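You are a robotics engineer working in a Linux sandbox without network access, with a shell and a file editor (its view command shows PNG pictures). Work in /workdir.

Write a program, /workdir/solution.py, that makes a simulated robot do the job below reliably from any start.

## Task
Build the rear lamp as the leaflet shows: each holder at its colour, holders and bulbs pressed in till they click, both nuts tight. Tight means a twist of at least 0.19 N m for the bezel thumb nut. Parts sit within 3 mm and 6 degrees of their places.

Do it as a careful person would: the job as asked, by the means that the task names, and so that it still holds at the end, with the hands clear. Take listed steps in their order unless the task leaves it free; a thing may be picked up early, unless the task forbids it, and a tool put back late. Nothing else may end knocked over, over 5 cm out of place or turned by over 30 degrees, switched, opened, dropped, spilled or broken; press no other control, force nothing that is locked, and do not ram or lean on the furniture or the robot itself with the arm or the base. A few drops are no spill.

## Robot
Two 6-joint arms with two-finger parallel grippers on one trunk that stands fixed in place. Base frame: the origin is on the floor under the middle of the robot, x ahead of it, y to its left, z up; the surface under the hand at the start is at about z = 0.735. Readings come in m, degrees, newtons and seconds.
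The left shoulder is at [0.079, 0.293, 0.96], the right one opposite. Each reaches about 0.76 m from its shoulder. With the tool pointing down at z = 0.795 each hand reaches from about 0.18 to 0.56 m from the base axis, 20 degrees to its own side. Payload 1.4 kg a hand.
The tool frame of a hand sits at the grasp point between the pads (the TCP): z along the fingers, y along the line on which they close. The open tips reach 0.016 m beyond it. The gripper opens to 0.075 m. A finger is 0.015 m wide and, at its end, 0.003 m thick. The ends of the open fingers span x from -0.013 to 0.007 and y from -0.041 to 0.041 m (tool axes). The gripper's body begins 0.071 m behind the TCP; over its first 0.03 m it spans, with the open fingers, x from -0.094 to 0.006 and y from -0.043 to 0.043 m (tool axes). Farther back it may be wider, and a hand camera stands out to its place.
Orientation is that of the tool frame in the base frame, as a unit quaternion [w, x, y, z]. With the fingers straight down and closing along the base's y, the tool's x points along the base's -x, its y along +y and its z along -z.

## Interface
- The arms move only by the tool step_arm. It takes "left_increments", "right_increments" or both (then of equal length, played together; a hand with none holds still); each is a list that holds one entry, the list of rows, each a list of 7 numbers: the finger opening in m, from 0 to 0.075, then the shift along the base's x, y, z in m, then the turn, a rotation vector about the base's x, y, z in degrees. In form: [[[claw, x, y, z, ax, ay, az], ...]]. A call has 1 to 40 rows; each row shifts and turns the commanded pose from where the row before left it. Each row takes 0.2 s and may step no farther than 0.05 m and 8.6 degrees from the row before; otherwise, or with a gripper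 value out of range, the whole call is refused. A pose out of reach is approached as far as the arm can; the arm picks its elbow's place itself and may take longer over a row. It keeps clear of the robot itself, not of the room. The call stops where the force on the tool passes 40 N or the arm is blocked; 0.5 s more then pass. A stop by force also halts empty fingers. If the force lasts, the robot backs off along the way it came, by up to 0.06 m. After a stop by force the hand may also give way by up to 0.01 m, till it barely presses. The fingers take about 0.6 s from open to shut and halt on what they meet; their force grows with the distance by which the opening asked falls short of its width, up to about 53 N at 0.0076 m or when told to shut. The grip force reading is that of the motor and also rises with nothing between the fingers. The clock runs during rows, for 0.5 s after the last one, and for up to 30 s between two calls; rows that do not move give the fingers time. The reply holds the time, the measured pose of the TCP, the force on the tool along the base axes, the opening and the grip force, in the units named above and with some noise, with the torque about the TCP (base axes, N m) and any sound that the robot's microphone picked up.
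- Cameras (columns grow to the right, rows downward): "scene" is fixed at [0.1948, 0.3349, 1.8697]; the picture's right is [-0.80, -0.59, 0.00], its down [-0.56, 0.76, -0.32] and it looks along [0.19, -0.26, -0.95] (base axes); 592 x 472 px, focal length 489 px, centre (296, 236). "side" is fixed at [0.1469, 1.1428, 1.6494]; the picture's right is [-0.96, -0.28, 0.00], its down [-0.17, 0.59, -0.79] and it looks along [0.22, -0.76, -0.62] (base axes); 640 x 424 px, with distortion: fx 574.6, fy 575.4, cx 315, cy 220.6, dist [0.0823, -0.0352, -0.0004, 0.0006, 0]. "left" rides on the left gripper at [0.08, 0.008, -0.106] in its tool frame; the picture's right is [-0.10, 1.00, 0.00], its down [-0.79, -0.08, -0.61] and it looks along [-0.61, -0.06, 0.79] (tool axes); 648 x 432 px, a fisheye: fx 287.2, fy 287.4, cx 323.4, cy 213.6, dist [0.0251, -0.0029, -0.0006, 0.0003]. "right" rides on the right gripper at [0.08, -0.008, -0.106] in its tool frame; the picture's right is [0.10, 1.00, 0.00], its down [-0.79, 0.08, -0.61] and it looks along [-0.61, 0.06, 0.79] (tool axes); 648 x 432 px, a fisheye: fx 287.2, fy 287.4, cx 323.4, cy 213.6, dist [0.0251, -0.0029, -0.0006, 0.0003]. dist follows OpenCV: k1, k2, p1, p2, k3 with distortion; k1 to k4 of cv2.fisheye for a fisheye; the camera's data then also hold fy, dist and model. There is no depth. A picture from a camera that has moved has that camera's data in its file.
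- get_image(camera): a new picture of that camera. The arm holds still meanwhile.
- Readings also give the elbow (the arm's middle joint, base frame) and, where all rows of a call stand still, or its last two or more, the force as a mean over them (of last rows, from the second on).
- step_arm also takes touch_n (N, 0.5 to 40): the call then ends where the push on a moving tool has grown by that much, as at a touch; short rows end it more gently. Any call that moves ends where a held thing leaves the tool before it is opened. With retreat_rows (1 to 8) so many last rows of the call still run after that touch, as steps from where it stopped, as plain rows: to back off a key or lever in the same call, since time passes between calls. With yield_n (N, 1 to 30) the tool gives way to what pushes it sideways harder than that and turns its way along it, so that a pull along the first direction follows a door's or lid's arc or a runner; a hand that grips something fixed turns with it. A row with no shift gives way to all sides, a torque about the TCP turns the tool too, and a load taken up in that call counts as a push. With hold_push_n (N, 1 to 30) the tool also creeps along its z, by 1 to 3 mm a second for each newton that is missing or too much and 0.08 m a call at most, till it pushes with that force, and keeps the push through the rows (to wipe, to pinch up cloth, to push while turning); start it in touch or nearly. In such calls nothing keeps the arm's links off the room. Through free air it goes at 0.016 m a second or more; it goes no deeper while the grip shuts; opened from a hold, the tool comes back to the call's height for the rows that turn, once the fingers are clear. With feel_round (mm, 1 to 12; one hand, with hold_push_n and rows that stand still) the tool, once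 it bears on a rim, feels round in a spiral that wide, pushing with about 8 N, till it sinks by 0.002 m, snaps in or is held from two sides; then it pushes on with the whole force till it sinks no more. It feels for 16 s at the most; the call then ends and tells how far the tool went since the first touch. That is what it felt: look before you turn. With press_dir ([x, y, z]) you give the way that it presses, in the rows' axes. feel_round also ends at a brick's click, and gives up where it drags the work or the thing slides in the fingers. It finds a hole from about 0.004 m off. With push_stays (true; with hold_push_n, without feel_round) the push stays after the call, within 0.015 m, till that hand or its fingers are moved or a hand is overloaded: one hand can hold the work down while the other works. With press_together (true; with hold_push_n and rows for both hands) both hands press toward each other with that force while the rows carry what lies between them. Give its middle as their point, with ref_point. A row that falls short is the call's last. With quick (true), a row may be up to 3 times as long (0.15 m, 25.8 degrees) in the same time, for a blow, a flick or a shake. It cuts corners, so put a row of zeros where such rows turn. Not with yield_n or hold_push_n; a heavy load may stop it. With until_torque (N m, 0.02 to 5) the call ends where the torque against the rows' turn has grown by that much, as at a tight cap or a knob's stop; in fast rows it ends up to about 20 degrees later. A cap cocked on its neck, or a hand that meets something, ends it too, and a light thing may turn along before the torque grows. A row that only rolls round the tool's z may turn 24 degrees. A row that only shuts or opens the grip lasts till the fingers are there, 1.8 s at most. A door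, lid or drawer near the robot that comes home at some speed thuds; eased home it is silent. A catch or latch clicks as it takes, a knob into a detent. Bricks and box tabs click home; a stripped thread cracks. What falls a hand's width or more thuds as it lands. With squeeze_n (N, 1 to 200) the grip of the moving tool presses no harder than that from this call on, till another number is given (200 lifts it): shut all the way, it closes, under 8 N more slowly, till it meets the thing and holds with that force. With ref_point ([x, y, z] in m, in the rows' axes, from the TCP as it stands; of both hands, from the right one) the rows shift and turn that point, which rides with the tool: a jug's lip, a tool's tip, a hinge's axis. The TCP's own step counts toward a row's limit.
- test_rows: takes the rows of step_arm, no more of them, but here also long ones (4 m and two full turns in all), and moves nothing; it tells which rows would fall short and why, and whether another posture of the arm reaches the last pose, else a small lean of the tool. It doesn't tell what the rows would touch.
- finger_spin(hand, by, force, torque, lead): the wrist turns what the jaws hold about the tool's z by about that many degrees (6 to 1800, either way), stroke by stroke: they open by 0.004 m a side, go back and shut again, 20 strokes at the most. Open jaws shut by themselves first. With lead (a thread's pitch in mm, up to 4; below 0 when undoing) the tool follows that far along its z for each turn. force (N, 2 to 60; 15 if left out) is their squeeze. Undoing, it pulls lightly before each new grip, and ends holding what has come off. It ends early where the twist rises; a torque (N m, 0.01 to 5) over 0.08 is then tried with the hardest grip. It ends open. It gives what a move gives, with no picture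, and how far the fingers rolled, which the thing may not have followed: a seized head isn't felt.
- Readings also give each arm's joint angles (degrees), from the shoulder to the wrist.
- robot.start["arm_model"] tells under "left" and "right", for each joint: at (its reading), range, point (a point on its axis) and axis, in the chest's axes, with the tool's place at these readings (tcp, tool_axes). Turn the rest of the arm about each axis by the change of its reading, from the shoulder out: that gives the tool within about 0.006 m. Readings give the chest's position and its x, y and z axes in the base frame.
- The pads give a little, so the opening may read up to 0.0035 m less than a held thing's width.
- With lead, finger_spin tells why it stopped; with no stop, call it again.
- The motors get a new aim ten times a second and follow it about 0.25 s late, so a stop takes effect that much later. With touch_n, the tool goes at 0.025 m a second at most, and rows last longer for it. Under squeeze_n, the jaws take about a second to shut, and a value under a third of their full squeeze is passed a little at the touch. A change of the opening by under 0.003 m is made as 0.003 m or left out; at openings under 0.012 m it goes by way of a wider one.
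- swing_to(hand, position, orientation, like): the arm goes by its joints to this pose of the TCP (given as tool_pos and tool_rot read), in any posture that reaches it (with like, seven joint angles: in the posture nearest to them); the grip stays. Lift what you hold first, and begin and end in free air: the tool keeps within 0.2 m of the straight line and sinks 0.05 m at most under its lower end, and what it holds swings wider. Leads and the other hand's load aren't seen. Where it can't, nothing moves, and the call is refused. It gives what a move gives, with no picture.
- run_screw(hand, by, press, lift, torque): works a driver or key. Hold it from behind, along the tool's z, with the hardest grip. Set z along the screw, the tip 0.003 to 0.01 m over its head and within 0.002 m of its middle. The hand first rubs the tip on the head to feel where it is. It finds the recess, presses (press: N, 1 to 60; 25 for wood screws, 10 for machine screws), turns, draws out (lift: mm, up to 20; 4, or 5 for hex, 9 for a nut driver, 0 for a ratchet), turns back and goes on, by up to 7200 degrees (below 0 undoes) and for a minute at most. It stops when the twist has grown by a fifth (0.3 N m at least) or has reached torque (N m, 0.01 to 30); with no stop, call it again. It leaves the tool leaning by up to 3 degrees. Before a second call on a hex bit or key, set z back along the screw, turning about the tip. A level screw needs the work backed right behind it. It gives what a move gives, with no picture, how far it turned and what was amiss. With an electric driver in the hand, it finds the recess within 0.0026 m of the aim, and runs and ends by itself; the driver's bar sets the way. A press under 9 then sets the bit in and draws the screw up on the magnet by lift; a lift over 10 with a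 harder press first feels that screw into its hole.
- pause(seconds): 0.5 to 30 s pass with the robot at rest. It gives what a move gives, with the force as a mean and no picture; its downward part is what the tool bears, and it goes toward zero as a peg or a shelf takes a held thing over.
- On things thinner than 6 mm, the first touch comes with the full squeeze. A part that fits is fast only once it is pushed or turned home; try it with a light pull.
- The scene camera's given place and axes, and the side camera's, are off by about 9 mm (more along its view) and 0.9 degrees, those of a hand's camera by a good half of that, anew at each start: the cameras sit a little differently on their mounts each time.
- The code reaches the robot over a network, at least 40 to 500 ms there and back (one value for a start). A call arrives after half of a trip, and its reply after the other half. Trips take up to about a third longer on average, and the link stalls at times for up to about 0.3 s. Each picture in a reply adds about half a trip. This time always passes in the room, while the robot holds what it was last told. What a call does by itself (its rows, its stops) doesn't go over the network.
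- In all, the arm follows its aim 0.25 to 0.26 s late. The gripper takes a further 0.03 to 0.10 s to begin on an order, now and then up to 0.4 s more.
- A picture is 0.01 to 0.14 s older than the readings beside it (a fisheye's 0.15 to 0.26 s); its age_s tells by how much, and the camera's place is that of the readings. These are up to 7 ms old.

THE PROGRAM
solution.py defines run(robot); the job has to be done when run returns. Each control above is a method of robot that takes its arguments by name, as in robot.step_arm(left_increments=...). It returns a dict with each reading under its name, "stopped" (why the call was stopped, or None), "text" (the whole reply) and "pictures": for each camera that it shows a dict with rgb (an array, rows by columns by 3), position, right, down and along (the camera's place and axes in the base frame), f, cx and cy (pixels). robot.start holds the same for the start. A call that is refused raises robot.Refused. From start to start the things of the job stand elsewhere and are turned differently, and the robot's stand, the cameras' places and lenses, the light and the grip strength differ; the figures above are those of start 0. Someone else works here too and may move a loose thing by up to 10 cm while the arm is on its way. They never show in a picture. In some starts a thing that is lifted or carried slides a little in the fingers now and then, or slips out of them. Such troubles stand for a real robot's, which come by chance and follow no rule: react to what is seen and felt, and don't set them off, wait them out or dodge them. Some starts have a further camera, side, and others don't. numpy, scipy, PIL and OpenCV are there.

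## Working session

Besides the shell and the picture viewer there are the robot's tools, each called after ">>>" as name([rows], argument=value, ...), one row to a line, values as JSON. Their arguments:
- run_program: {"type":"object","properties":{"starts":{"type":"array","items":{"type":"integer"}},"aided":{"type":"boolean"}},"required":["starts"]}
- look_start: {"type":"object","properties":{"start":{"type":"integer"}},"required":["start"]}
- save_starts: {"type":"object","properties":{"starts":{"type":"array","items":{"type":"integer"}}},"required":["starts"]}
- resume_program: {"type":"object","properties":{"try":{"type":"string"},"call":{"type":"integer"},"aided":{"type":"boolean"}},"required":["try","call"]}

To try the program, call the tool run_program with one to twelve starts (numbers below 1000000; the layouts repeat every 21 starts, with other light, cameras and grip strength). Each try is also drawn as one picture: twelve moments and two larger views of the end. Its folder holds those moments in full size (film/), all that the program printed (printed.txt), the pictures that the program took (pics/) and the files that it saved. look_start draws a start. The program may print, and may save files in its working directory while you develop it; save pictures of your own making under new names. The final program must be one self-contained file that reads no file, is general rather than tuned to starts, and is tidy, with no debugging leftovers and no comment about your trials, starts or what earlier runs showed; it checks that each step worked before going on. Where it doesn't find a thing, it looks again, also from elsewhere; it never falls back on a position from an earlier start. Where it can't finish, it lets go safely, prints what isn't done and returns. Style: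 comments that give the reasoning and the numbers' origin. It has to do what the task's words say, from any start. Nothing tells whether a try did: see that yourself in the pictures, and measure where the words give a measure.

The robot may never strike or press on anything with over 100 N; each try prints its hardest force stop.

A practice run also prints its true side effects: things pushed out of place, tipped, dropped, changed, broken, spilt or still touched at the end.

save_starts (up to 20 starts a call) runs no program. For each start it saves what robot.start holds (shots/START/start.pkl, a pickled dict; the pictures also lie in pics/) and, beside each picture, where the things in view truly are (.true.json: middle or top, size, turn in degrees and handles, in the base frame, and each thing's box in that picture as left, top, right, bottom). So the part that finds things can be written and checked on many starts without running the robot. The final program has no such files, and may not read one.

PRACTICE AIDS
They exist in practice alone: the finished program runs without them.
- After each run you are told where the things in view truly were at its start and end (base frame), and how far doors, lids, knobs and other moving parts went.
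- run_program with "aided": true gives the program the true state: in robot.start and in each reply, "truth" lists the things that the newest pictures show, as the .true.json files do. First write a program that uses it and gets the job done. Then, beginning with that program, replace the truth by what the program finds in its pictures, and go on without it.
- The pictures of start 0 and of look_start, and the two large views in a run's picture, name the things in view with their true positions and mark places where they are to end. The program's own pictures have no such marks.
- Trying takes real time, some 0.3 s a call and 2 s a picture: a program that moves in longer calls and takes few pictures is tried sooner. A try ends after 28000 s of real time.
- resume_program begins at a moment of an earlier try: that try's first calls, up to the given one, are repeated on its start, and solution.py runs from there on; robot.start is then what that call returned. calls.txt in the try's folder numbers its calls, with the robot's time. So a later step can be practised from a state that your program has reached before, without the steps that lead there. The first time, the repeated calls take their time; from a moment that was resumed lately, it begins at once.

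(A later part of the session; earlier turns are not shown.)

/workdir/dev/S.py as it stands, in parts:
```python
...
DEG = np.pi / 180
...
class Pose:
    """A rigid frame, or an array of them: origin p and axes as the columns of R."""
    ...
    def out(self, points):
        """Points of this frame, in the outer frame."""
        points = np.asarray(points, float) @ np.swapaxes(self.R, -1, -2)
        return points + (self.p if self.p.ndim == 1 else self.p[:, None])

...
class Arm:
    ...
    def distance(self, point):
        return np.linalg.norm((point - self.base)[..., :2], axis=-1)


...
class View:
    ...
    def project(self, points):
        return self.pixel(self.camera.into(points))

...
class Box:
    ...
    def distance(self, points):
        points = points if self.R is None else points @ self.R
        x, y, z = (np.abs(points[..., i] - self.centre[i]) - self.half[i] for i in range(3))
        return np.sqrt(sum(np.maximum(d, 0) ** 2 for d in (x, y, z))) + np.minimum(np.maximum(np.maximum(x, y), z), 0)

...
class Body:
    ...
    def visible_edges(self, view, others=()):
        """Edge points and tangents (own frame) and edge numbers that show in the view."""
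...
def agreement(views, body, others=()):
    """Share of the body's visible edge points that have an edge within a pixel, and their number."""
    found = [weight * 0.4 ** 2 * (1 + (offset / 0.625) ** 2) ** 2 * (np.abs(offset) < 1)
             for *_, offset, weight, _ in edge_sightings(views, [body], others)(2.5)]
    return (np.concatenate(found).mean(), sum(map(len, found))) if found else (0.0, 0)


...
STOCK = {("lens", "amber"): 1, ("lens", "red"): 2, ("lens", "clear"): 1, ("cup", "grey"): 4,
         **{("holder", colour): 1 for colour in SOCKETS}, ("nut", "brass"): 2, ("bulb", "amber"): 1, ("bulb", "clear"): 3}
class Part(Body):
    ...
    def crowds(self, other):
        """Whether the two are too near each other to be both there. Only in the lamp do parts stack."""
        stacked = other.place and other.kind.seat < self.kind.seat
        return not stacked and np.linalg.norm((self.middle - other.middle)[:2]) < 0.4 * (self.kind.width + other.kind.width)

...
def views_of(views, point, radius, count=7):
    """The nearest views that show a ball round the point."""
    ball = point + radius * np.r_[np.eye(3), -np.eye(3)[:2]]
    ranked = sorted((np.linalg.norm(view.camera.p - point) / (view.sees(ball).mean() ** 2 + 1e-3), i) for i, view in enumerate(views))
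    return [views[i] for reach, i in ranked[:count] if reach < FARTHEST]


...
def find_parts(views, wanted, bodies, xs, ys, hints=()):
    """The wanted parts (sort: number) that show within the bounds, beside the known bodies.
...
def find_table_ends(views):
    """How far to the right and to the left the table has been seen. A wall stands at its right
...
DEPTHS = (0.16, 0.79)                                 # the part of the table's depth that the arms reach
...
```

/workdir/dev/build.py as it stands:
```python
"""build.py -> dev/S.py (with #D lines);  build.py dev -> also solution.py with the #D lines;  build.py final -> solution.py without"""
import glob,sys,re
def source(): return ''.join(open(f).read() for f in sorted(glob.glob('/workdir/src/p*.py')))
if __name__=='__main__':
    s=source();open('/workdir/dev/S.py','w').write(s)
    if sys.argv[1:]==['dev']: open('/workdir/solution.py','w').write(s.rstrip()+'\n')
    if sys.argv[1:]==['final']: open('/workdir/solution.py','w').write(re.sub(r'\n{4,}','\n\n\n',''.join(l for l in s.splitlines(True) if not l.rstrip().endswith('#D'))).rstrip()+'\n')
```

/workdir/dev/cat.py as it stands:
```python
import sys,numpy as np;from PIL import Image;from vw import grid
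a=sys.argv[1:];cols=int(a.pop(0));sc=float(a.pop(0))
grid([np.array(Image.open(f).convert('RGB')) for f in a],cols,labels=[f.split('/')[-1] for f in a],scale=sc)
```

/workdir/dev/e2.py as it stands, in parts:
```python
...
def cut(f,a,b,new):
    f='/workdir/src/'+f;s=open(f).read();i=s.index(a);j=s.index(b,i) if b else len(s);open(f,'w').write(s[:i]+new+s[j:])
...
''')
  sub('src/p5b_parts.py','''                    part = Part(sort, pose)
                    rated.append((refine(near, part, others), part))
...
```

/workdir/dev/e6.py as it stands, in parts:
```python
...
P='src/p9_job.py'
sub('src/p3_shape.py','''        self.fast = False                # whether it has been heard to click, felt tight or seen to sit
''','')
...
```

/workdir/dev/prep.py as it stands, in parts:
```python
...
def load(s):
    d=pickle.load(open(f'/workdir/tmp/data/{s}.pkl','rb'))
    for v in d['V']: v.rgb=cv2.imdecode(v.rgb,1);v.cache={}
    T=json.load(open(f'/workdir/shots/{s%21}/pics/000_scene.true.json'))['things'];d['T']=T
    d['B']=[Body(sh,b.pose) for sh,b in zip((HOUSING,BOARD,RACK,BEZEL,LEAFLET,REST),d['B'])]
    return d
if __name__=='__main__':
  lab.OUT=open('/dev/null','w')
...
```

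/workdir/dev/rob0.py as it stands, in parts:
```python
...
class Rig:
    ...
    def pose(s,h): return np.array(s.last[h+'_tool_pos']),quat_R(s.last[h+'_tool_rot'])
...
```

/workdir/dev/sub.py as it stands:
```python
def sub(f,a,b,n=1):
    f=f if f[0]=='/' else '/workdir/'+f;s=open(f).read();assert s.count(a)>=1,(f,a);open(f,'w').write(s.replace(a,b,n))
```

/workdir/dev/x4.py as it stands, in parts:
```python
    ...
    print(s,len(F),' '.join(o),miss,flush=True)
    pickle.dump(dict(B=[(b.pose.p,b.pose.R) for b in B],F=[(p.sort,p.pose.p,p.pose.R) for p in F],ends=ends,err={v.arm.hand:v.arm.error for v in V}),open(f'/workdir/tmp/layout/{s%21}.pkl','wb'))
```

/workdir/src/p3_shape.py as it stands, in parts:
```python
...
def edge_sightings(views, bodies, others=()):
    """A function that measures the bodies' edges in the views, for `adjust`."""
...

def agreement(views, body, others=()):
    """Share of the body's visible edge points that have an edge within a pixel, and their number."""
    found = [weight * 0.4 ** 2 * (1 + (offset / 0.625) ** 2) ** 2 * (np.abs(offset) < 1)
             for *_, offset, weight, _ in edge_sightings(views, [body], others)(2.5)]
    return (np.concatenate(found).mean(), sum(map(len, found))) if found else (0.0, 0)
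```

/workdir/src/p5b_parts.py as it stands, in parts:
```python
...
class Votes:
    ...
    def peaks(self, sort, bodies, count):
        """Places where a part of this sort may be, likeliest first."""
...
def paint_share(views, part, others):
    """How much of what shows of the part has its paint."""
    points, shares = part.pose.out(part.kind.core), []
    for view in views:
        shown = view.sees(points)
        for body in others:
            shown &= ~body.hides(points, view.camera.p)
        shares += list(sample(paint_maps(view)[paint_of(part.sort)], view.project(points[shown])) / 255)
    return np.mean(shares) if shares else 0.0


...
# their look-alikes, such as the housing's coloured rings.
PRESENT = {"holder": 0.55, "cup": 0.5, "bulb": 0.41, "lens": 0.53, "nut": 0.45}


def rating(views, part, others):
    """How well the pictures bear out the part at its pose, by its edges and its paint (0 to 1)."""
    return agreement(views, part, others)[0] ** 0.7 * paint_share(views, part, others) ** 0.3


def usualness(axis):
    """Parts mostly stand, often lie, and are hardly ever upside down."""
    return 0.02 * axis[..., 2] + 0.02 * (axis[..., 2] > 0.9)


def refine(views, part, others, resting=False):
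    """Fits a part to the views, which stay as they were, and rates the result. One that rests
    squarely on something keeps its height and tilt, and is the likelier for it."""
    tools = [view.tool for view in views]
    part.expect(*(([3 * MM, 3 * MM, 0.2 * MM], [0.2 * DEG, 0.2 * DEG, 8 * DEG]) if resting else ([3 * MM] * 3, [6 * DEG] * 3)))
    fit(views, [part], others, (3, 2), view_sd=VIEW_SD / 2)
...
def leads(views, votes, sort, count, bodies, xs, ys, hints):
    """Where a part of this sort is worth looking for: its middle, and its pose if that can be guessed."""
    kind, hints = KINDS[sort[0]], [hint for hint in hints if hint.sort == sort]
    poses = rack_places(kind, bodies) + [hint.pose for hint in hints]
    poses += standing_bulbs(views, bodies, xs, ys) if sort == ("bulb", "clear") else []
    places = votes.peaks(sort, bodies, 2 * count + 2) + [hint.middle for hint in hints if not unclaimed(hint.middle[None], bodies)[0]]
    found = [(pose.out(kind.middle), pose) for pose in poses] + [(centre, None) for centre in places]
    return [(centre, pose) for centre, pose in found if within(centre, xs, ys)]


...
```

```bash
cd /workdir/dev && sleep 420; cat ../tmp/x4a.out ../tmp/x4b.out | sort | awk '{print $1,$2,$9,$10,$19,$20,$21,$22,$23,$24,$25,$26,$27,$28,$29}'; grep "^108" ../tmp/x4.out | cut -c1-250; cat lab.py | head -40
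```

```text
106 18 grc 0.86/0.38H brn 0.72/0.32H amb 0.73/0.34H clb 0.59/0.33H []    
107 18 grc 0.68/0.34H brn 0.82/0.29 amb 0.76/0.32H clb 0.55/0.33H []    
108 17 grc 0.77/0.35H brn 0.77/0.36 amb 0.69/0.35H clb 0.51/0.48 ['reflector cup']   
109 18 grc 0.82/0.36H brn 0.82/0.29 amb 0.73/0.29 clb 0.60/0.36H []    
110 18 grc 0.88/0.32H brn 0.84/0.23 amb 0.74/0.37H clb 0.62/0.32H []    
111 18 grc 0.84/0.31H brn 0.71/0.30H amb 0.68/0.32H clb 0.55/0.46H []    
112 18 grc 0.85/0.38H brn 0.84/0.33 amb 0.75/0.32H clb 0.60/0.49 []    
113 18 grc 0.83/0.28 brn 0.81/0.24 amb 0.76/0.33H clb 0.59/0.46H []    
114 18 grc 0.79/0.33H brn 0.76/0.28H amb 0.72/0.39H clb 0.55/0.44H []    
115 18 grc 0.70/0.33H brn 0.62/0.31 amb 0.71/0.35H clb 0.52/0.45H []    
116 18 grc 0.81/0.36H brn 0.89/0.28 amb 0.74/0.35H clb 0.57/0.31H []    
117 18 grc 0.82/0.41H brn 0.87/0.30 amb 0.72/0.35H clb 0.56/0.53H []    
118 18 grc 0.68/0.32H brn 0.88/0.30H amb 0.76/0.36H clb 0.48/0.45 ['clear signal bulb']  
119 18 grc 0.85/0.34H brn 0.61/0.32 amb 0.71/0.33H clb 0.54/0.46H []    
120 18 grc 0.73/0.40H brn 0.77/0.33H amb 0.57/0.37H clb 0.60/0.54H []    
121 18 grc 0.86/0.13H brn 0.59/0.22 amb 0.71/0.33H clb 0.49/0.46H []    
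122 18 grc 0.84/0.32H brn 0.88/0.23 amb 0.76/0.34H clb 0.57/0.49H []    
123 18 grc 0.87/0.38H brn 0.83/0.27H amb 0.72/0.36H clb 0.66/0.51H []    
124 18 grc 0.83/0.40H brn 0.71/0.24 amb 0.80/0.36H clb 0.62/0.56H []    
125 17 grc 0.63/0.40 brn 0.79/0.32H amb 0.75/0.37H clb 0.56/0.55 []    
126 18 grc 0.77/0.38H brn 0.89/0.27 amb 0.74/0.29H clb 0.65/0.46H []    
108 18 aml 0.86/0.00 rel 0.93/0.29H cll 0.89/0.00 grc 0.77/-0.08 orh 0.86/0.30 reh 0.91/0.41H blh 0.95/0.44H whh 0.97/0.19 brn 0.77/0.36 amb 0.69/0.35H clb 0.51/0.24 []
"""dev helpers for trials"""
import sys,pickle,time,os
from S import *
np.set_printoptions(precision=2,suppress=True,linewidth=200)
s6=np.r_[[MM]*3,[DEG]*3];sc=np.r_[[DEG]*6,[MM]*3,[DEG]*6]
OUT=None
def say(*a):
    global OUT
    if OUT is None: OUT=open('out.txt','w')
    print(*a,file=OUT,flush=True)
def aimed(arm,target,heading,tilt,dist):
    """tool pose whose camera sees target in the middle of its free field"""
    R=lean(heading,tilt);m=RECKONED_MOUNT[arm.hand];d=R@unit([-0.36,0,0.93])
    return Pose(target-d*dist-R@m.p,R)
def park(g,h):
    p=np.array([0.27,SIDE[h]*0.45,0.95]);g.go(h,Pose(p,lean(g.arms[h].bearing(p),0)))
def survey(g):
    V=[]
    for h in HANDS: park(g,h)
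    for h in HANDS:
        a=g.arms[h];s=SIDE[h];p=np.array([0.27,s*0.1,0.86]);g.go(h,Pose(p,lean(a.bearing(p),-25*DEG)),rest=2)
        F=[g.look(h)]
        for w in (0.03,0.055): g.set_fingers(h,w);F.append(g.look(h))
        g.set_fingers(h,WIDE)
        a.table_tint=np.median(tint(F[0].smooth())[60:200,200:450].reshape(-1,2),0)
        g.mount[h],f=calibrate_mount(F);say(h,'mount',f,g.mount[h].minus(RECKONED_MOUNT[h])/s6)
        for b,r,z,hd,t in SURVEY:
            p=a.base+r*turn(2,s*b*DEG)[:,0];p[2]=z
            g.go(h,Pose(p,lean(s*(b+hd)*DEG,t*DEG)),rest=2);V.append(g.look(h))
        park(g,h)
    return V
SURVEY=[(-30, 0.42, 0.87, 90, -30), (-45, 0.4, 0.87, 75, 30), (-40, 0.42, 0.87, 45, 30), (-50, 0.52, 0.9, 45, 20), (-35, 0.38, 0.87, 30, 30), (-30, 0.54, 0.87, 30, 20), (-25, 0.5, 0.87, 0, 10), (-5, 0.38, 0.87, 30, -10), (20, 0.34, 0.87, -15, 10), (0, 0.46, 0.87, -30, 10), (5, 0.48, 0.87, -90, 0), (30, 0.48, 0.87, -90, -10), (25, 0.52, 0.87, 45, 20), (25, 0.48, 0.87, 90, -10)]
def more(V,B):
    bz=B[3].pose;L=search_flat(V,LEAFLET,TABLE,bz.p[0]+np.array([0.03,0.15]),bz.p[1]+np.array([-.2,.2]),-np.pi/2+span(20*DEG,0.5*DEG))
    fit(V[::2],[L],B)
    return [L,Body(REST,flat(*bz.p[:2],TABLE,bz.yaw))]
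def furnish(g,V):
    H=calibrate_on_housing(V);arms=list(g.arms.values())
    for v in V: v.put(v.reckoned())
    ac=-np.pi/2+span(20*DEG,0.7*DEG)
```

```bash
cd /workdir/dev && grep -n "def snap" -A22 dbg.py; cat > y2.py <<'EOF'
from prep import *
import S,dbg
def crop(v,p,others,r=45):
    im=v.rgb.copy();c=v.project(p.middle);k=4
    M=np.array([[k,0,-(c[0]-r)*k],[0,k,-(c[1]-r)*k]]);im=cv2.warpAffine(im,M,(2*r*k,2*r*k),flags=cv2.INTER_CUBIC)
    for u in v.project(p.pose.out(p.visible_edges(v,others)[0])): cv2.circle(im,tuple(np.round((u-c+r)*k).astype(int)),1,(0,255,0),-1)
    return im
if __name__=='__main__':
  rows=[]
  for s in map(int,sys.argv[2:]):
    d=load(s);V=d['V'];B=d['B'];off=np.r_[(B[0].pose.p-d['T'][0]['centre'])[:2],0]
    V=[v for v in V if v.q[2]>35*DEG and not (v.arm.hand=='right' and V.index(v)>41 and agreement([v],B[2])[0]<0.4)];ends=find_table_ends(V)
    S.ALL=[];c0=S.candidates
    def c(*a):
        r=c0(*a);S.ALL+=[p for m,p in r];return r
    S.candidates=c;F=find_parts(V,STOCK,B,DEPTHS,ends+[0.02,-0.02]);S.candidates=c0
    T=[t for t in d['T'][1:] if 'bezel' not in t['name']]
    for t in T:
        if min(np.linalg.norm(p.middle-off-t['centre']) for p in F)>0.012:
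            print(s,'MISS',t['name'],t['centre'],[(str(q),round(q.merit,2)) for q in S.ALL if np.linalg.norm(q.middle-off-t['centre'])<0.02])
            q=Part(('cup','grey'),Pose(np.array(t['centre'])+off-[0,0,0.013]));rows.append(np.hstack([crop(v,q,B) for v in views_of(V,q.middle,0.012,4)]))
    fa=[q for q in S.ALL if q.sort==('bulb','clear') and min(np.linalg.norm(q.middle-off-t['centre']) for t in T)>0.02]
    q=max(fa,key=lambda q:q.merit);print(s,'false',q.merit,q.middle,q.pose.axis,[str(p) for p in F if 'nut' in p.sort])
    rows.append(np.hstack([crop(v,q,B) for v in views_of(V,q.middle,0.012,4)]))
  cv2.imwrite(f'/workdir/tmp/y2_{sys.argv[1]}.png',np.vstack(rows)[...,::-1])
EOF
(python3 y2.py a 108 112 & python3 y2.py b 118 125; wait); python3 cat.py 2 0.55 ../tmp/y2_a.png ../tmp/y2_b.png
```

```text
13:def snap(name,view,bodies,others=(),at=None,half=90):
14-    if '/runs/' not in os.getcwd(): return
15-    im=(255*(view.rgb/255)**0.7).astype(np.uint8);o=np.zeros(2);k=1.5
16-    if at is not None:
17-        k=2.5;o=np.round(view.project(at)-half).astype(int);im=cv2.warpAffine(im,np.float32([[1,0,-o[0]],[0,1,-o[1]]]),(2*half,2*half))
18-    im=cv2.resize(im,None,fx=k,fy=k,interpolation=cv2.INTER_CUBIC)
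19-    for b in bodies:
20-        l,t,n=b.visible_edges(view,[*bodies,*others])
21-        for u in (view.project(b.pose.out(l))-o+0.5)*k-0.5: cv2.circle(im,(int(u[0]*8),int(u[1]*8)),7,(255,0,255),-1,cv2.LINE_AA,3)
22-    os.makedirs('dbg',exist_ok=True);cv2.imwrite(f'dbg/{N[0]:04d}_{name}.jpg',im[...,::-1])
23-def keep(job,tag):
24-    """checkpoint for resume_program"""
25-    if '/runs/' not in os.getcwd(): return
26-    g=job.rig;r,rep=g.robot,g.reply;g.robot=None;g.reply=None
27-    import sys;mod=type(job).__module__
28-    os.makedirs('ck',exist_ok=True)
29-    def plain(x,seen={}):
30-        return x
31-    try: open(f'ck/{N[0]}.pkl','wb').write(dumps(job))
32-    finally: g.robot,g.reply=r,rep
33-    log('checkpoint',tag)
34-import io
35-def dumps(job,G=None):
118 MISS clear signal bulb [0.509, -0.462, 0.749] [('grey cup', np.float64(0.21)), ('grey cup', np.float64(0.1)), ('grey cup', np.float64(0.14)), ('white holder', np.float64(0.43)), ('white holder', np.float64(0.52)), ('white holder', np.float64(0.36)), ('white holder', np.float64(0.41)), ('clear bulb', np.float64(0.45))]
118 false 0.6614828403081028 [ 0.51 -0.11  0.75] [0.86 0.48 0.16] ['brass nut', 'brass nut']
125 false 0.5568066870819957 [ 0.54 -0.19  0.77] [-0. -0.  1.] ['brass nut']
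108 MISS reflector cup [0.48, 0.442, 0.757] [('clear bulb', np.float64(0.43)), ('clear bulb', np.float64(0.48)), ('clear bulb', np.float64(0.38)), ('clear bulb', np.float64(0.44)), ('clear bulb', np.float64(0.35)), ('clear bulb', np.float64(0.41)), ('clear bulb', np.float64(0.36)), ('clear bulb', np.float64(0.3)), ('clear bulb', np.float64(0.32)), ('clear bulb', np.float64(0.36)), ('clear bulb', np.float64(0.29)), ('clear bulb', np.float64(0.33)), ('clear bulb', np.float64(0.34)), ('clear bulb', np.float64(0.4)), ('clear bulb', np.float64(0.3)), ('clear bulb', np.float64(0.46))]
108 false 0.6092808153380331 [ 0.51 -0.09  0.75] [0.96 0.25 0.13] ['brass nut', 'brass nut']
112 false 0.6184496371757902 [ 0.48 -0.14  0.77] [-0. -0.  1.] ['brass nut', 'brass nut']
```

View /workdir/tmp/m.png

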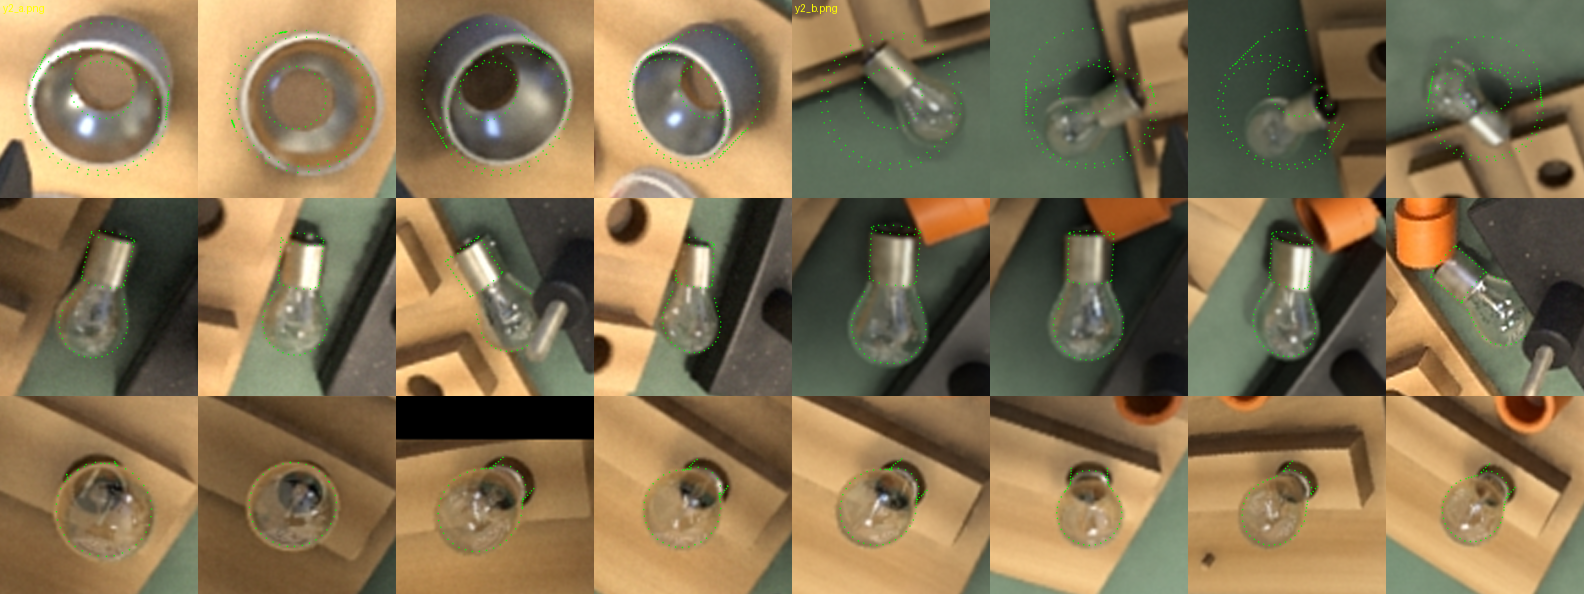

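```bash
cd /workdir/dev && cat > e42.py <<'EOF'
from e2 import *
cut('p3_shape.py','def agreement(',None,'''def agreement(views, body, others=(), counts=lambda view, uv, normal: slice(None)):
    """Share of the body's visible edge points (of those that count) that have an edge within a
    pixel, and their number."""
    found = [(weight * 0.4 ** 2 * (1 + (offset / 0.625) ** 2) ** 2 * (np.abs(offset) < 1))[counts(view, uv, normal)]
             for view, _, _, uv, normal, offset, weight, _ in edge_sightings(views, [body], others)(2.5)]
    number = sum(map(len, found))
    return sum(map(np.sum, found)) / max(number, 1), number


''')
sub('src/p5b_parts.py','''def rating(views, part, others):
    """How well the pictures bear out the part at its pose, by its edges and its paint (0 to 1)."""
    return agreement(views, part, others)[0] ** 0.7 * paint_share(views, part, others) ** 0.3
''','''def rating(views, part, others):
    """How well the pictures bear out the part at its pose, by its paint and by those of its edges
    that do not run along a known body's (0 to 1)."""
    def its_own(view, uv, normal):
        own = np.ones(len(uv), bool)
        for body in others:
            if body not in view.cache:
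                local, tangents, _ = body.visible_edges(view, others)
                view.cache[body] = view.across(body.pose.out(local), tangents @ body.pose.R.T)
            gap, across = uv[:, None] - view.cache[body][0], view.cache[body][1]
            own &= ~((np.abs(np.sum(gap * across, -1)) < 1.5) & (np.linalg.norm(gap, axis=-1) < 6) & (np.abs(normal @ across.T) > 0.9)).any(1)
        return own

    return agreement(views, part, others, its_own)[0] ** 0.7 * paint_share(views, part, others) ** 0.3
''')
sub('src/p5b_parts.py','votes.peaks(sort, bodies, 2 * count + 2)','votes.peaks(sort, bodies, 2 * count + 2 + int(4 * np.ptp(ys)))')
EOF
python3 e42.py && python3 build.py && grep -n "def stock" -A12 dbg.py; ls ../runs/029_start2/stock | tr '\n' ' '; cat x10.py | head -30; (python3 x4.py 0 > ../tmp/x4a.out 2>&1 &) ; (python3 x4.py 1 > ../tmp/x4b.out 2>&1 &)
```

```text
54:def stock(views,bodies,wanted,xs,ys,hints,G):
55-    if '/runs/' not in os.getcwd(): return
56-    os.makedirs('stock',exist_ok=True);C=[v.cache for v in views]
57-    for v in views: v.cache={}
58-    open(f'stock/{N[0]}.pkl','wb').write(dumps((views,wanted,bodies,xs,ys,hints),G))
59-    for v,c in zip(views,C): v.cache=c
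60-TRUTH=[None]
61-_heard=heard
62-def heard(r,control):
63-    _heard(r,control)
64-    if r.get('truth'): TRUTH[0]=r['truth']
65-def truth(body,tool):
66-    T=TRUTH[0]
1006.pkl 1059.pkl 1112.pkl 1120.pkl 1148.pkl 1218.pkl 1284.pkl 1292.pkl 1354.pkl 1362.pkl 1418.pkl 1426.pkl 145.pkl 1486.pkl 1494.pkl 1552.pkl 1560.pkl 1621.pkl 1629.pkl 215.pkl 245.pkl 282.pkl 321.pkl 351.pkl 387.pkl 439.pkl 478.pkl 516.pkl 555.pkl 611.pkl 756.pkl 765.pkl 817.pkl 855.pkl 906.pkl 914.pkl 967.pkl 975.pkl from x1 import *
import pickle
D=pickle.load(open('/workdir/runs/028_start1/body.pkl','rb'));arm=Arm('right');room=Room();room.ends=np.array([-.7,.7])
bad=np.array(['body' in t or 'itself' in t for q,t in D]);Q=np.array([q for q,t in D])
c=room.clearance(arm,arm.true_pose(Q),WIDE);print(np.sort(c[bad])[-8:]*1000,(c[~bad]>0).mean())
print([room.clearance(Arm(h),stack([PARK[h]]),WIDE) for h in HANDS])
```

```bash
cd /workdir && sleep 500; free -m; ps -eo rss,cmd | grep x4.py | head -3; cat tmp/x4a.out tmp/x4b.out | sort | cut -c1-220
```

```text
               total        used        free      shared  buff/cache   available
Mem:            3984        1421        2314          13         475        2563
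Swap:              0           0           0
 2268 grep x4.py
106 18 aml 0.91/0.28H rel 0.92/-0.10H cll 0.92/0.37H grc 0.86/0.29H orh 0.88/0.31H reh 0.92/0.33H blh 0.89/0.35H whh 1.01/0.44H brn 0.72/0.26 amb 0.76/0.33H clb 0.58/0.26 []
107 18 aml 0.92/0.26H rel 0.90/0.24 cll 0.95/-0.01H grc 0.68/0.29H orh 0.83/0.33H reh 0.97/0.34H blh 0.90/0.37H whh 0.99/0.43H brn 0.81/0.28 amb 0.79/0.29H clb 0.55/0.26H []
108 18 aml 0.86/0.26 rel 0.93/0.24H cll 0.89/0.35H grc 0.77/0.30H orh 0.86/0.31H reh 0.91/0.37H blh 0.95/0.38H whh 0.98/0.51H brn 0.78/0.31 amb 0.70/0.29H clb 0.51/0.41H []
109 18 aml 0.92/0.28H rel 0.97/0.21 cll 0.92/0.10H grc 0.82/0.47 orh 0.99/0.35H reh 0.92/0.36H blh 0.92/0.39H whh 1.01/0.51H brn 0.82/0.24 amb 0.75/0.25H clb 0.60/0.47 []
110 18 aml 0.91/0.28H rel 0.77/0.10 cll 0.85/0.34H grc 0.87/0.24 orh 0.87/0.34H reh 0.83/0.36H blh 0.90/0.42H whh 0.97/0.43H brn 0.84/0.24 amb 0.78/0.32H clb 0.62/0.18 []
111 18 aml 0.93/0.25H rel 0.95/-0.13H cll 0.86/0.06H grc 0.84/0.29H orh 0.80/0.33H reh 0.90/0.35H blh 0.88/0.40H whh 0.99/0.44H brn 0.71/0.23H amb 0.70/0.29H clb 0.55/0.44H []
112 18 aml 0.86/0.28H rel 0.80/0.10 cll 0.82/0.31H grc 0.85/0.43 orh 0.82/0.29H reh 0.80/0.37 blh 0.95/0.38H whh 0.98/0.57 brn 0.84/0.28 amb 0.78/0.27H clb 0.62/0.44 []
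113 18 aml 0.81/0.18 rel 0.73/0.26H cll 0.86/0.28H grc 0.83/0.22 orh 0.91/0.26H reh 1.01/0.32H blh 0.91/0.31H whh 0.92/0.38H brn 0.82/0.22 amb 0.78/0.27H clb 0.59/0.43 []
114 18 aml 0.96/0.26H rel 0.98/-0.04H cll 0.94/0.01H grc 0.79/0.28H orh 0.99/0.40H reh 0.98/0.36H blh 0.91/0.40H whh 0.96/0.44H brn 0.76/0.25 amb 0.75/0.34H clb 0.55/0.40H []
115 18 aml 0.96/0.23 rel 0.96/-0.08H cll 0.90/0.36H grc 0.70/0.27H orh 0.81/0.33H reh 0.84/0.38H blh 1.02/0.42H whh 1.01/0.48H brn 0.64/0.30 amb 0.75/0.34H clb 0.54/0.40H []
116 18 aml 0.92/0.26H rel 0.86/0.00H cll 0.81/0.12H grc 0.82/0.30 orh 0.87/0.33H reh 0.87/0.49 blh 0.84/0.42H whh 1.00/0.47H brn 0.89/0.29 amb 0.77/0.29H clb 0.58/0.25H []
117 18 aml 0.94/0.25H rel 0.90/-0.03H cll 0.90/0.34H grc 0.82/0.39H orh 0.96/0.36H reh 0.90/0.36H blh 0.84/0.39H whh 1.01/0.48H brn 0.87/0.32 amb 0.74/0.32H clb 0.56/0.44H []
118 18 aml 0.90/0.30 rel 0.84/0.23H cll 0.95/0.32H grc 0.68/0.27 orh 0.89/0.35H reh 0.93/0.42H blh 0.86/0.42H whh 1.01/0.52 brn 0.88/0.28 amb 0.76/0.31H clb 0.46/0.44 ['clear signal bulb']
```

```bash
cd /workdir/dev && sleep 200; cat > y3.py <<'EOF'
"""share/paint of true and false clear bulbs and white holders"""
from prep import *
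import S,dbg
r0=S.rating
def rating(views,part,others):
    part.paint=paint_share(views,part,others);r=r0(views,part,others);part.share=(r/max(part.paint,1e-6)**0.3)**(1/0.7);return r
S.rating=rating
def go(name,V,wanted,B,xs,ys,hints=()):
    S.ALL=[];c0=S.candidates
    def c(*a):
        r=c0(*a);S.ALL+=[p for m,p in r];return r
    S.candidates=c;F=find_parts(V,wanted,B,xs,ys,hints);S.candidates=c0
    o=[]
    f=lambda p:f"{p.merit:.2f}({p.share:.2f},{p.paint:.2f})"
    for so in [('bulb','clear')]:
        fa=sorted([q for q in S.ALL if q.sort==so and not any(q.crowds(f) for f in F+[b for b in B if isinstance(b,Part)])],key=lambda q:-q.merit)
        print(name,'T',*[f(p) for p in F if p.sort==so],' F',*[f(p)+('H' if B[0].distance(p.middle)<0.025 else str((p.middle*1000).round())) for p in fa[:2]],flush=True)
for s in range(106+int(sys.argv[1]),127,2):
    d=load(s);V=d['V'];B=d['B'];L=pickle.load(open(f'/workdir/tmp/layout/{s%21}.pkl','rb'))
    V=[v for v in V if v.q[2]>35*DEG and not (v.arm.hand=='right' and V.index(v)>41 and agreement([v],B[2])[0]<0.4)]
    go(s,V,{('bulb','clear'):3},B+[Part(so,Pose(p,R)) for so,p,R in L['F'] if so!=('bulb','clear')],DEPTHS,L['ends']+[0.02,-0.02])
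EOF
while pgrep -f x4.py >/dev/null; do sleep 5; done; cat ../tmp/x4a.out ../tmp/x4b.out | sort | tail -8| cut -c1-220; (python3 y3.py 0 > ../tmp/y3a.out 2>&1 &) ; (python3 y3.py 1 > ../tmp/y3b.out 2>&1 &); sleep 200;  cat ../tmp/y3?.out | sort
```

```text
119 18 aml 0.89/0.27H rel 0.87/-0.03H cll 0.81/0.34H grc 0.85/0.28H orh 0.90/0.33H reh 0.95/0.31H blh 0.83/0.35H whh 0.90/0.45H brn 0.61/0.31 amb 0.71/0.32H clb 0.54/0.41H []
120 18 aml 0.93/0.26 rel 0.76/-0.01H cll 0.91/0.35H grc 0.73/0.35H orh 0.87/0.34H reh 0.90/0.36H blh 1.05/0.39H whh 1.01/0.46H brn 0.76/0.23H amb 0.58/0.34H clb 0.62/0.48H []
121 18 aml 0.92/0.24H rel 0.87/0.21 cll 0.84/0.32H grc 0.86/0.23 orh 0.85/0.25H reh 0.79/0.29H blh 0.73/0.35H whh 0.94/0.38H brn 0.60/0.20 amb 0.73/0.31H clb 0.49/0.39H []
122 18 aml 0.94/0.26 rel 0.94/-0.05H cll 0.86/0.04H grc 0.84/0.28 orh 1.00/0.34H reh 0.94/0.36H blh 0.89/0.39H whh 1.01/0.48H brn 0.88/0.23 amb 0.76/0.28H clb 0.57/0.41H []
123 18 aml 0.87/0.26H rel 0.85/0.03 cll 0.94/0.37H grc 0.87/0.31H orh 0.74/0.32H reh 0.89/0.38H blh 0.90/0.37H whh 1.01/0.50H brn 0.82/0.25 amb 0.72/0.34H clb 0.68/0.47H []
124 18 aml 0.92/0.12 rel 0.95/0.25H cll 0.90/0.37H grc 0.83/0.38H orh 0.94/0.32H reh 0.90/0.35H blh 0.92/0.37H whh 1.02/0.46H brn 0.71/0.30 amb 0.80/0.32H clb 0.62/0.47H []
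125 17 aml 0.98/0.27H rel 0.91/0.12 cll 0.87/0.37 grc 0.63/0.40 orh 1.00/0.32H reh 0.93/0.34H blh 0.92/0.39H whh 1.00/0.45H brn 0.79/0.29 amb 0.79/0.33H clb 0.57/0.55 []
126 18 aml 0.94/0.29H rel 0.94/0.23H cll 0.74/0.31H grc 0.77/0.35H orh 0.67/0.31H reh 0.87/0.33H blh 0.95/0.32H whh 0.99/0.42H brn 0.89/0.21 amb 0.77/0.36H clb 0.65/0.48 []
106 T 0.67(0.72,0.46) 0.62(0.61,0.36) 0.58(0.63,0.47)  F 0.26(0.19,0.12)[ 529. -188.  767.] 0.26(0.42,0.17)[598. -37. 751.]
107 T 0.74(0.74,0.45) 0.71(0.65,0.64) 0.55(0.63,0.46)  F 0.26(0.21,0.48)H 0.22(0.18,0.35)H
108 T 0.61(0.59,0.72) 0.57(0.60,0.26) 0.51(0.48,0.78)  F 0.41(0.24,0.82)H 0.21(0.14,0.06)[ 535. -130.  767.]
109 T 0.68(0.64,0.45) 0.60(0.57,0.47) 0.60(0.49,0.67)  F 0.48(0.31,0.89)[689. 125. 746.] 0.36(0.28,0.85)[690. 124. 744.]
110 T 0.71(0.66,0.52) 0.64(0.64,0.45) 0.62(0.55,0.46)  F 0.17(0.13,0.02)[ 484. -189.  767.] 0.16(0.08,0.04)[ 425. -399.  777.]
111 T 0.60(0.52,0.58) 0.57(0.56,0.31) 0.55(0.41,0.71)  F 0.46(0.30,0.76)H 0.43(0.26,0.85)H
112 T 0.67(0.64,0.55) 0.62(0.62,0.36) 0.62(0.67,0.29)  F 0.44(0.26,0.89)[623. 201. 747.] 0.42(0.25,0.81)[621. 198. 746.]
113 T 0.69(0.70,0.49) 0.67(0.63,0.55) 0.59(0.56,0.47)  F 0.43(0.37,0.96)[ 679. -174.  760.] 0.39(0.25,0.60)H
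114 T 0.59(0.47,0.65) 0.57(0.59,0.28) 0.55(0.53,0.30)  F 0.40(0.24,0.74)H 0.32(0.27,0.21)[645. -60. 771.]
115 T 0.64(0.59,0.56) 0.60(0.57,0.37) 0.55(0.59,0.24)  F 0.41(0.24,0.80)H 0.38(0.21,0.79)H
116 T 0.68(0.63,0.49) 0.68(0.57,0.72) 0.58(0.63,0.26)  F 0.23(0.27,0.67)H 0.17(0.11,0.02)[ 595. -263.  766.]
117 T 0.70(0.70,0.51) 0.66(0.62,0.43) 0.56(0.42,0.73)  F 0.44(0.28,0.76)H 0.17(0.19,0.81)[671. 434. 763.]
118 T 0.66(0.55,0.74) 0.66(0.62,0.56) 0.46(0.29,0.82)  F 0.44(0.43,0.73)[ 516. -456.  750.] 0.18(0.18,0.01)[ 540. -254.  767.]
119 T 0.62(0.50,0.71) 0.61(0.60,0.35) 0.54(0.39,0.79)  F 0.41(0.25,0.72)H 0.39(0.24,0.65)H
120 T 0.74(0.79,0.48) 0.65(0.62,0.41) 0.63(0.72,0.26)  F 0.48(0.33,0.75)H 0.46(0.31,0.71)H
121 T 0.62(0.57,0.51) 0.51(0.48,0.28) 0.49(0.39,0.52)  F 0.38(0.22,0.73)H 0.38(0.22,0.74)H
122 T 0.60(0.53,0.83) 0.58(0.61,0.27) 0.57(0.59,0.28)  F 0.42(0.26,0.78)H 0.40(0.24,0.75)H
```

```bash
cd /workdir/dev && cat > e43.py <<'EOF'
from e2 import *
sub('src/p5b_parts.py','''    """How much of what shows of the part has its paint."""''','''    """How much of what shows of the part has its paint; of a clear bulb, 0.4 is all that can be asked."""''')
sub('src/p5b_parts.py','''    return np.mean(shares) if shares else 0.0
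''','''    return min(sum(shares) / max(len(shares), 1) / (0.4 if part.sort == ("bulb", "clear") else 1), 1)
''')
sub('src/p5b_parts.py','"holder": 0.55, "cup": 0.5, "bulb": 0.41','"holder": 0.6, "cup": 0.52, "bulb": 0.48')
EOF
python3 e43.py; python3 build.py; (python3 y1.py 0 4 5 6 7 8 9 10 11 > ../tmp/y1a.out 2>&1 &) ; python3 y1.py 12 13 14 15 16 17 18 19 20 > ../tmp/y1b.out 2>&1; sleep 20; cat ../tmp/y1?.out
```

```text
0 41s holder:rlay9w30 rstand7 rhome0 | holder:rstand7 rhome0 | holder:rstand6 rhome0 | bulb:rlay9w15 rloose5 | bulb:rlay9w15 rloose5 | bezel:acrossinf web2 slack5 across0 slack46 | nut:rstand3 lhome0
4 22s holder:rlay10 rstand5 rhome0 | holder:rlay8 rstand6 rhome0 | bulb:rloose5 | bulb:rlay12w15 rloose5 | bezel:acrossinf web2 slack12 across0 slack49 | nut:rstand3 lhome0 | nut:rstand3 rhome0
5 26s holder:rlay8 rstand6 rhome0 | holder:rstand9 rhome0 | holder:rlay8 rstand5 rhome0 | bulb:rloose14 | bezel:acrossinf web1 slack2 across0 slack16 | nut:rstand3 lhome0
6 18s holder:rstand9 rhome0 | bulb:rloose4 | bulb:rlay8 rloose3 | lens:lhome3 | bezel:acrossinf web1 slack8 across0 slack49 | nut:rstand8 lhome0
7 18s holder:rstand5 rhome0 | holder:rstand6 rhome0 | holder:rstand5 rhome0 | bulb:rloose8 | bezel:across0 slack12 | nut:rstand3 lhome0 | nut:rstand3 rhome0
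8 18s holder:rstand6 rhome0 | holder:rstand5 rhome0 | bulb:rloose6 | bulb:rloose9 | bulb:rlay8 rloose3 | bezel:acrossinf web1 slack4 across0 slack41 | nut:rstand3 lhome0
9 14s holder:rstand6 rhome0 | bulb:rloose5 | lens:lstand5 lhome0 | bezel:acrossinf web1 slack12 across0 slack49 | nut:rstand3 lhome0 | nut:rstand3 rhome0
10 21s holder:lstand6 lhome0 | holder:rstand5 rhome0 | bulb:rlay10w15 rloose5 | bezel:acrossinf web2 slack14 across0 slack47 | nut:rstand4 lhome0 | nut:rlay7 rstand5 rhome0
11 21s holder:rstand6 rhome0 | holder:rstand5 rhome0 | holder:rstand6 rhome0 | bulb:rlay8 rloose3 | lens:lstand5 lhome0 | bezel:acrossinf web1 slack0 across0 slack49 | nut:rstand3 lhome0 | nut:rstand4 rhome0
12 37s holder:rstand6 rhome0 | holder:rstand5 rhome0 | bulb:rlay9 rloose3 | bulb:rloose5 | bezel:acrossinf web1 slack15 across0 slack48 | nut:rstand3 lhome0
13 24s holder:rlay8 rstand5 rhome0 | holder:rstand6 rhome0 | holder:rstand5 rhome0 | bulb:rloose10 | bulb:rlay8 rloose3 | bulb:rloose7 | bulb:FAIL(no grip) | bezel:acrossinf web1 slack7 across0 slack48 | nut:rstand3 lhome0 | nut:rstand3 rhome0
14 28s holder:rlay8 rstand5 rhome0 | holder:rlay9w30 rstand5 rhome0 | bulb:rloose5 | bulb:rlay9 rloose3 | bulb:rloose3 | bezel:acrossinf web1 slack15 across0 slack21 | nut:rstand6 lhome0
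15 21s holder:lstand6 lhome0 | holder:rstand5 rhome0 | bulb:rlay13w45 rloose3 | bulb:rloose4 | bezel:acrossinf web1 slack11 across0 slack45 | nut:rstand3 lhome0 | nut:rstand4 rhome0
16 28s holder:lstand7 lhome0 | holder:rlay9w30 rstand6 rhome0 | holder:rstand4 rhome0 | bulb:rloose11 | bulb:rloose14 | bulb:rlay8 rloose5 | bezel:acrossinf web2 slack7 across0 slack50 | nut:rstand3 lhome0 | nut:rstand3 rhome0
17 17s holder:rstand5 rhome0 | bulb:rloose7 | bulb:rlay8 rloose3 | bezel:acrossinf web1 slack8 across0 slack48 | nut:rstand3 lhome0
18 26s holder:lstand6 lhome0 | holder:rlay8 rstand5 rhome0 | holder:rlay9w30 rstand5 rhome0 | bulb:rloose7 | bezel:acrossinf web1 slack10 across0 slack45 | nut:rstand3 lhome0
19 21s holder:rstand5 rhome0 | holder:rstand5 rhome0 | bulb:rlay8 rloose3 | bulb:rlay9w15 rloose3 | bulb:rloose3 | bezel:acrossinf web2 slack7 across0 slack46 | nut:rstand3 lhome0 | nut:rstand5 rhome0
20 13s holder:rlay10 rstand5 rhome0 | bulb:rlay10 rloose3 | bezel:acrossinf web1 slack1 across0 slack48 | nut:rstand3 lhome0 | (('nut', 'brass') missing)
```

```bash
cd /workdir && rm -f tmp/short tmp/resume tmp/exp.py; python3 dev/build.py dev; cat dev/L.sh; sed -n 1,12p dev/dbg.py; sed -n 36,53p dev/dbg.py; sed -n 65,100p dev/dbg.py
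```

```text
#!/bin/bash
grep -E "checkpoint|TROUBLE|   at |SEAT|purpose|plate|across|web|SLID$|>>|tighten|stir|AIM|MOVED|FINISH|grip (left|right)" /workdir/runs/$1*/out.txt | grep -v "heard: snap$" | cut -c1-${2:-170}
import numpy as np,cv2,pickle,time,os
np.set_printoptions(precision=2,suppress=True,linewidth=220)
OUT=None;CLOCK=[None];N=[0]
s6=np.r_[[1e-3]*3,[np.pi/180]*3]
def log(*a):
    global OUT
    if OUT is None: OUT=open('out.txt' if '/runs/' in os.getcwd() else '/dev/null','w')
    print(f'[{N[0]}]',*[f'{x:.2f}' if isinstance(x,(float,np.floating)) else x for x in a],file=OUT,flush=True)
def heard(r,control):
    N[0]+=1
    L=[l for l in r.get('text','').split('\n') if l and not l.startswith(('left_','right_','t:','chest','left joints','right joints','stops so'))]
    if L and control!='get_image': log('   >>',control,' / '.join(L)[:600])
    G=G or type(job).__init__.__globals__;names={id(v):k for k,v in G.items() if type(v).__name__=='Shape' or isinstance(v,type)}
    names.update({id(v):'KINDS:'+k for k,v in G['KINDS'].items()})
    class P(pickle.Pickler):
        def persistent_id(self,o):
            if id(o) in names and (not isinstance(o,type) or o.__module__==G['Pose'].__module__): return names[id(o)]
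    f=io.BytesIO();P(f,2).dump(job);return f.getvalue()
def loads(path,G):
    class U(pickle.Unpickler):
        def persistent_load(self,n): return G['KINDS'][n[6:]] if n.startswith('KINDS:') else G[n]
    return U(open(path,'rb')).load()
def resume(job,robot):
    """if /workdir/tmp/resume names a checkpoint, and this is a resumed try, go on from it"""
    if robot.start['t']>1 and os.path.exists('/workdir/tmp/resume'):
        p=open('/workdir/tmp/resume').read().strip();job=loads(p,type(job).__init__.__globals__);job.rig.robot=robot;job.rig.reply=robot.start;N[0]=int(os.path.basename(p)[:-4])
    return job
def experiment(job,G):
    if job.rig.robot.start['t']>1 and os.path.exists('/workdir/tmp/exp.py'):
        G['job']=job;exec(open('/workdir/tmp/exp.py').read(),G);return True
def truth(body,tool):
    T=TRUTH[0]
    if not T: return ''
    T=T['things'] if isinstance(T,dict) else T
    m=body.pose.out(body.kind.middle) if hasattr(body,'kind') else body.middle
    t=min(T,key=lambda t:np.linalg.norm(np.array(t['centre'])-m));d=np.array(t['centre'])-m
    if np.linalg.norm(d)>0.035: return ''
    return f"TRUE d {np.round(d*1000,1)} tilt {t.get('tilt')} mine {np.degrees(np.arccos(min(1,body.pose.axis[2]))):.1f}"
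def nuts():
    T=TRUTH[0]
    if not T: return ''
    T=T['things'] if isinstance(T,dict) else T
    return [(x['centre'],x['yaw'],x['tilt']) for x in T if 'nut' in x['name'] or 'housing' in x['name']]

T0=time.time()
def clock(): return f"real={time.time()-T0:.0f} cpu={time.process_time():.0f}"
SHORT=os.path.exists('/workdir/tmp/short')
def short(): return SHORT
def trace(e):
    import traceback
    log('   at',' < '.join(f'{f.name}:{f.lineno}' for f in traceback.extract_tb(e.__traceback__)[::-1]))
LAST={}
def monitor(job):
    if TRUTH[0] is None: return
    T=job.rig.call('get_image',camera='scene').get('truth') or []
    T=T['things'] if isinstance(T,dict) else T
    for t in T:
        old=LAST.setdefault(t['name'],[])
        if old and min(np.linalg.norm(np.array(t['centre'])-o) for o in old)>0.003: log('   MOVED',t['name'],t['centre'],'tilt',t.get('tilt'),'yaw',t.get('yaw'))
    for t in T: LAST[t['name']].append(np.array(t['centre']))
def finish(job): log('FINISH',[s.sort for s in job.undone()],job.rig.reply['t'],clock())
```

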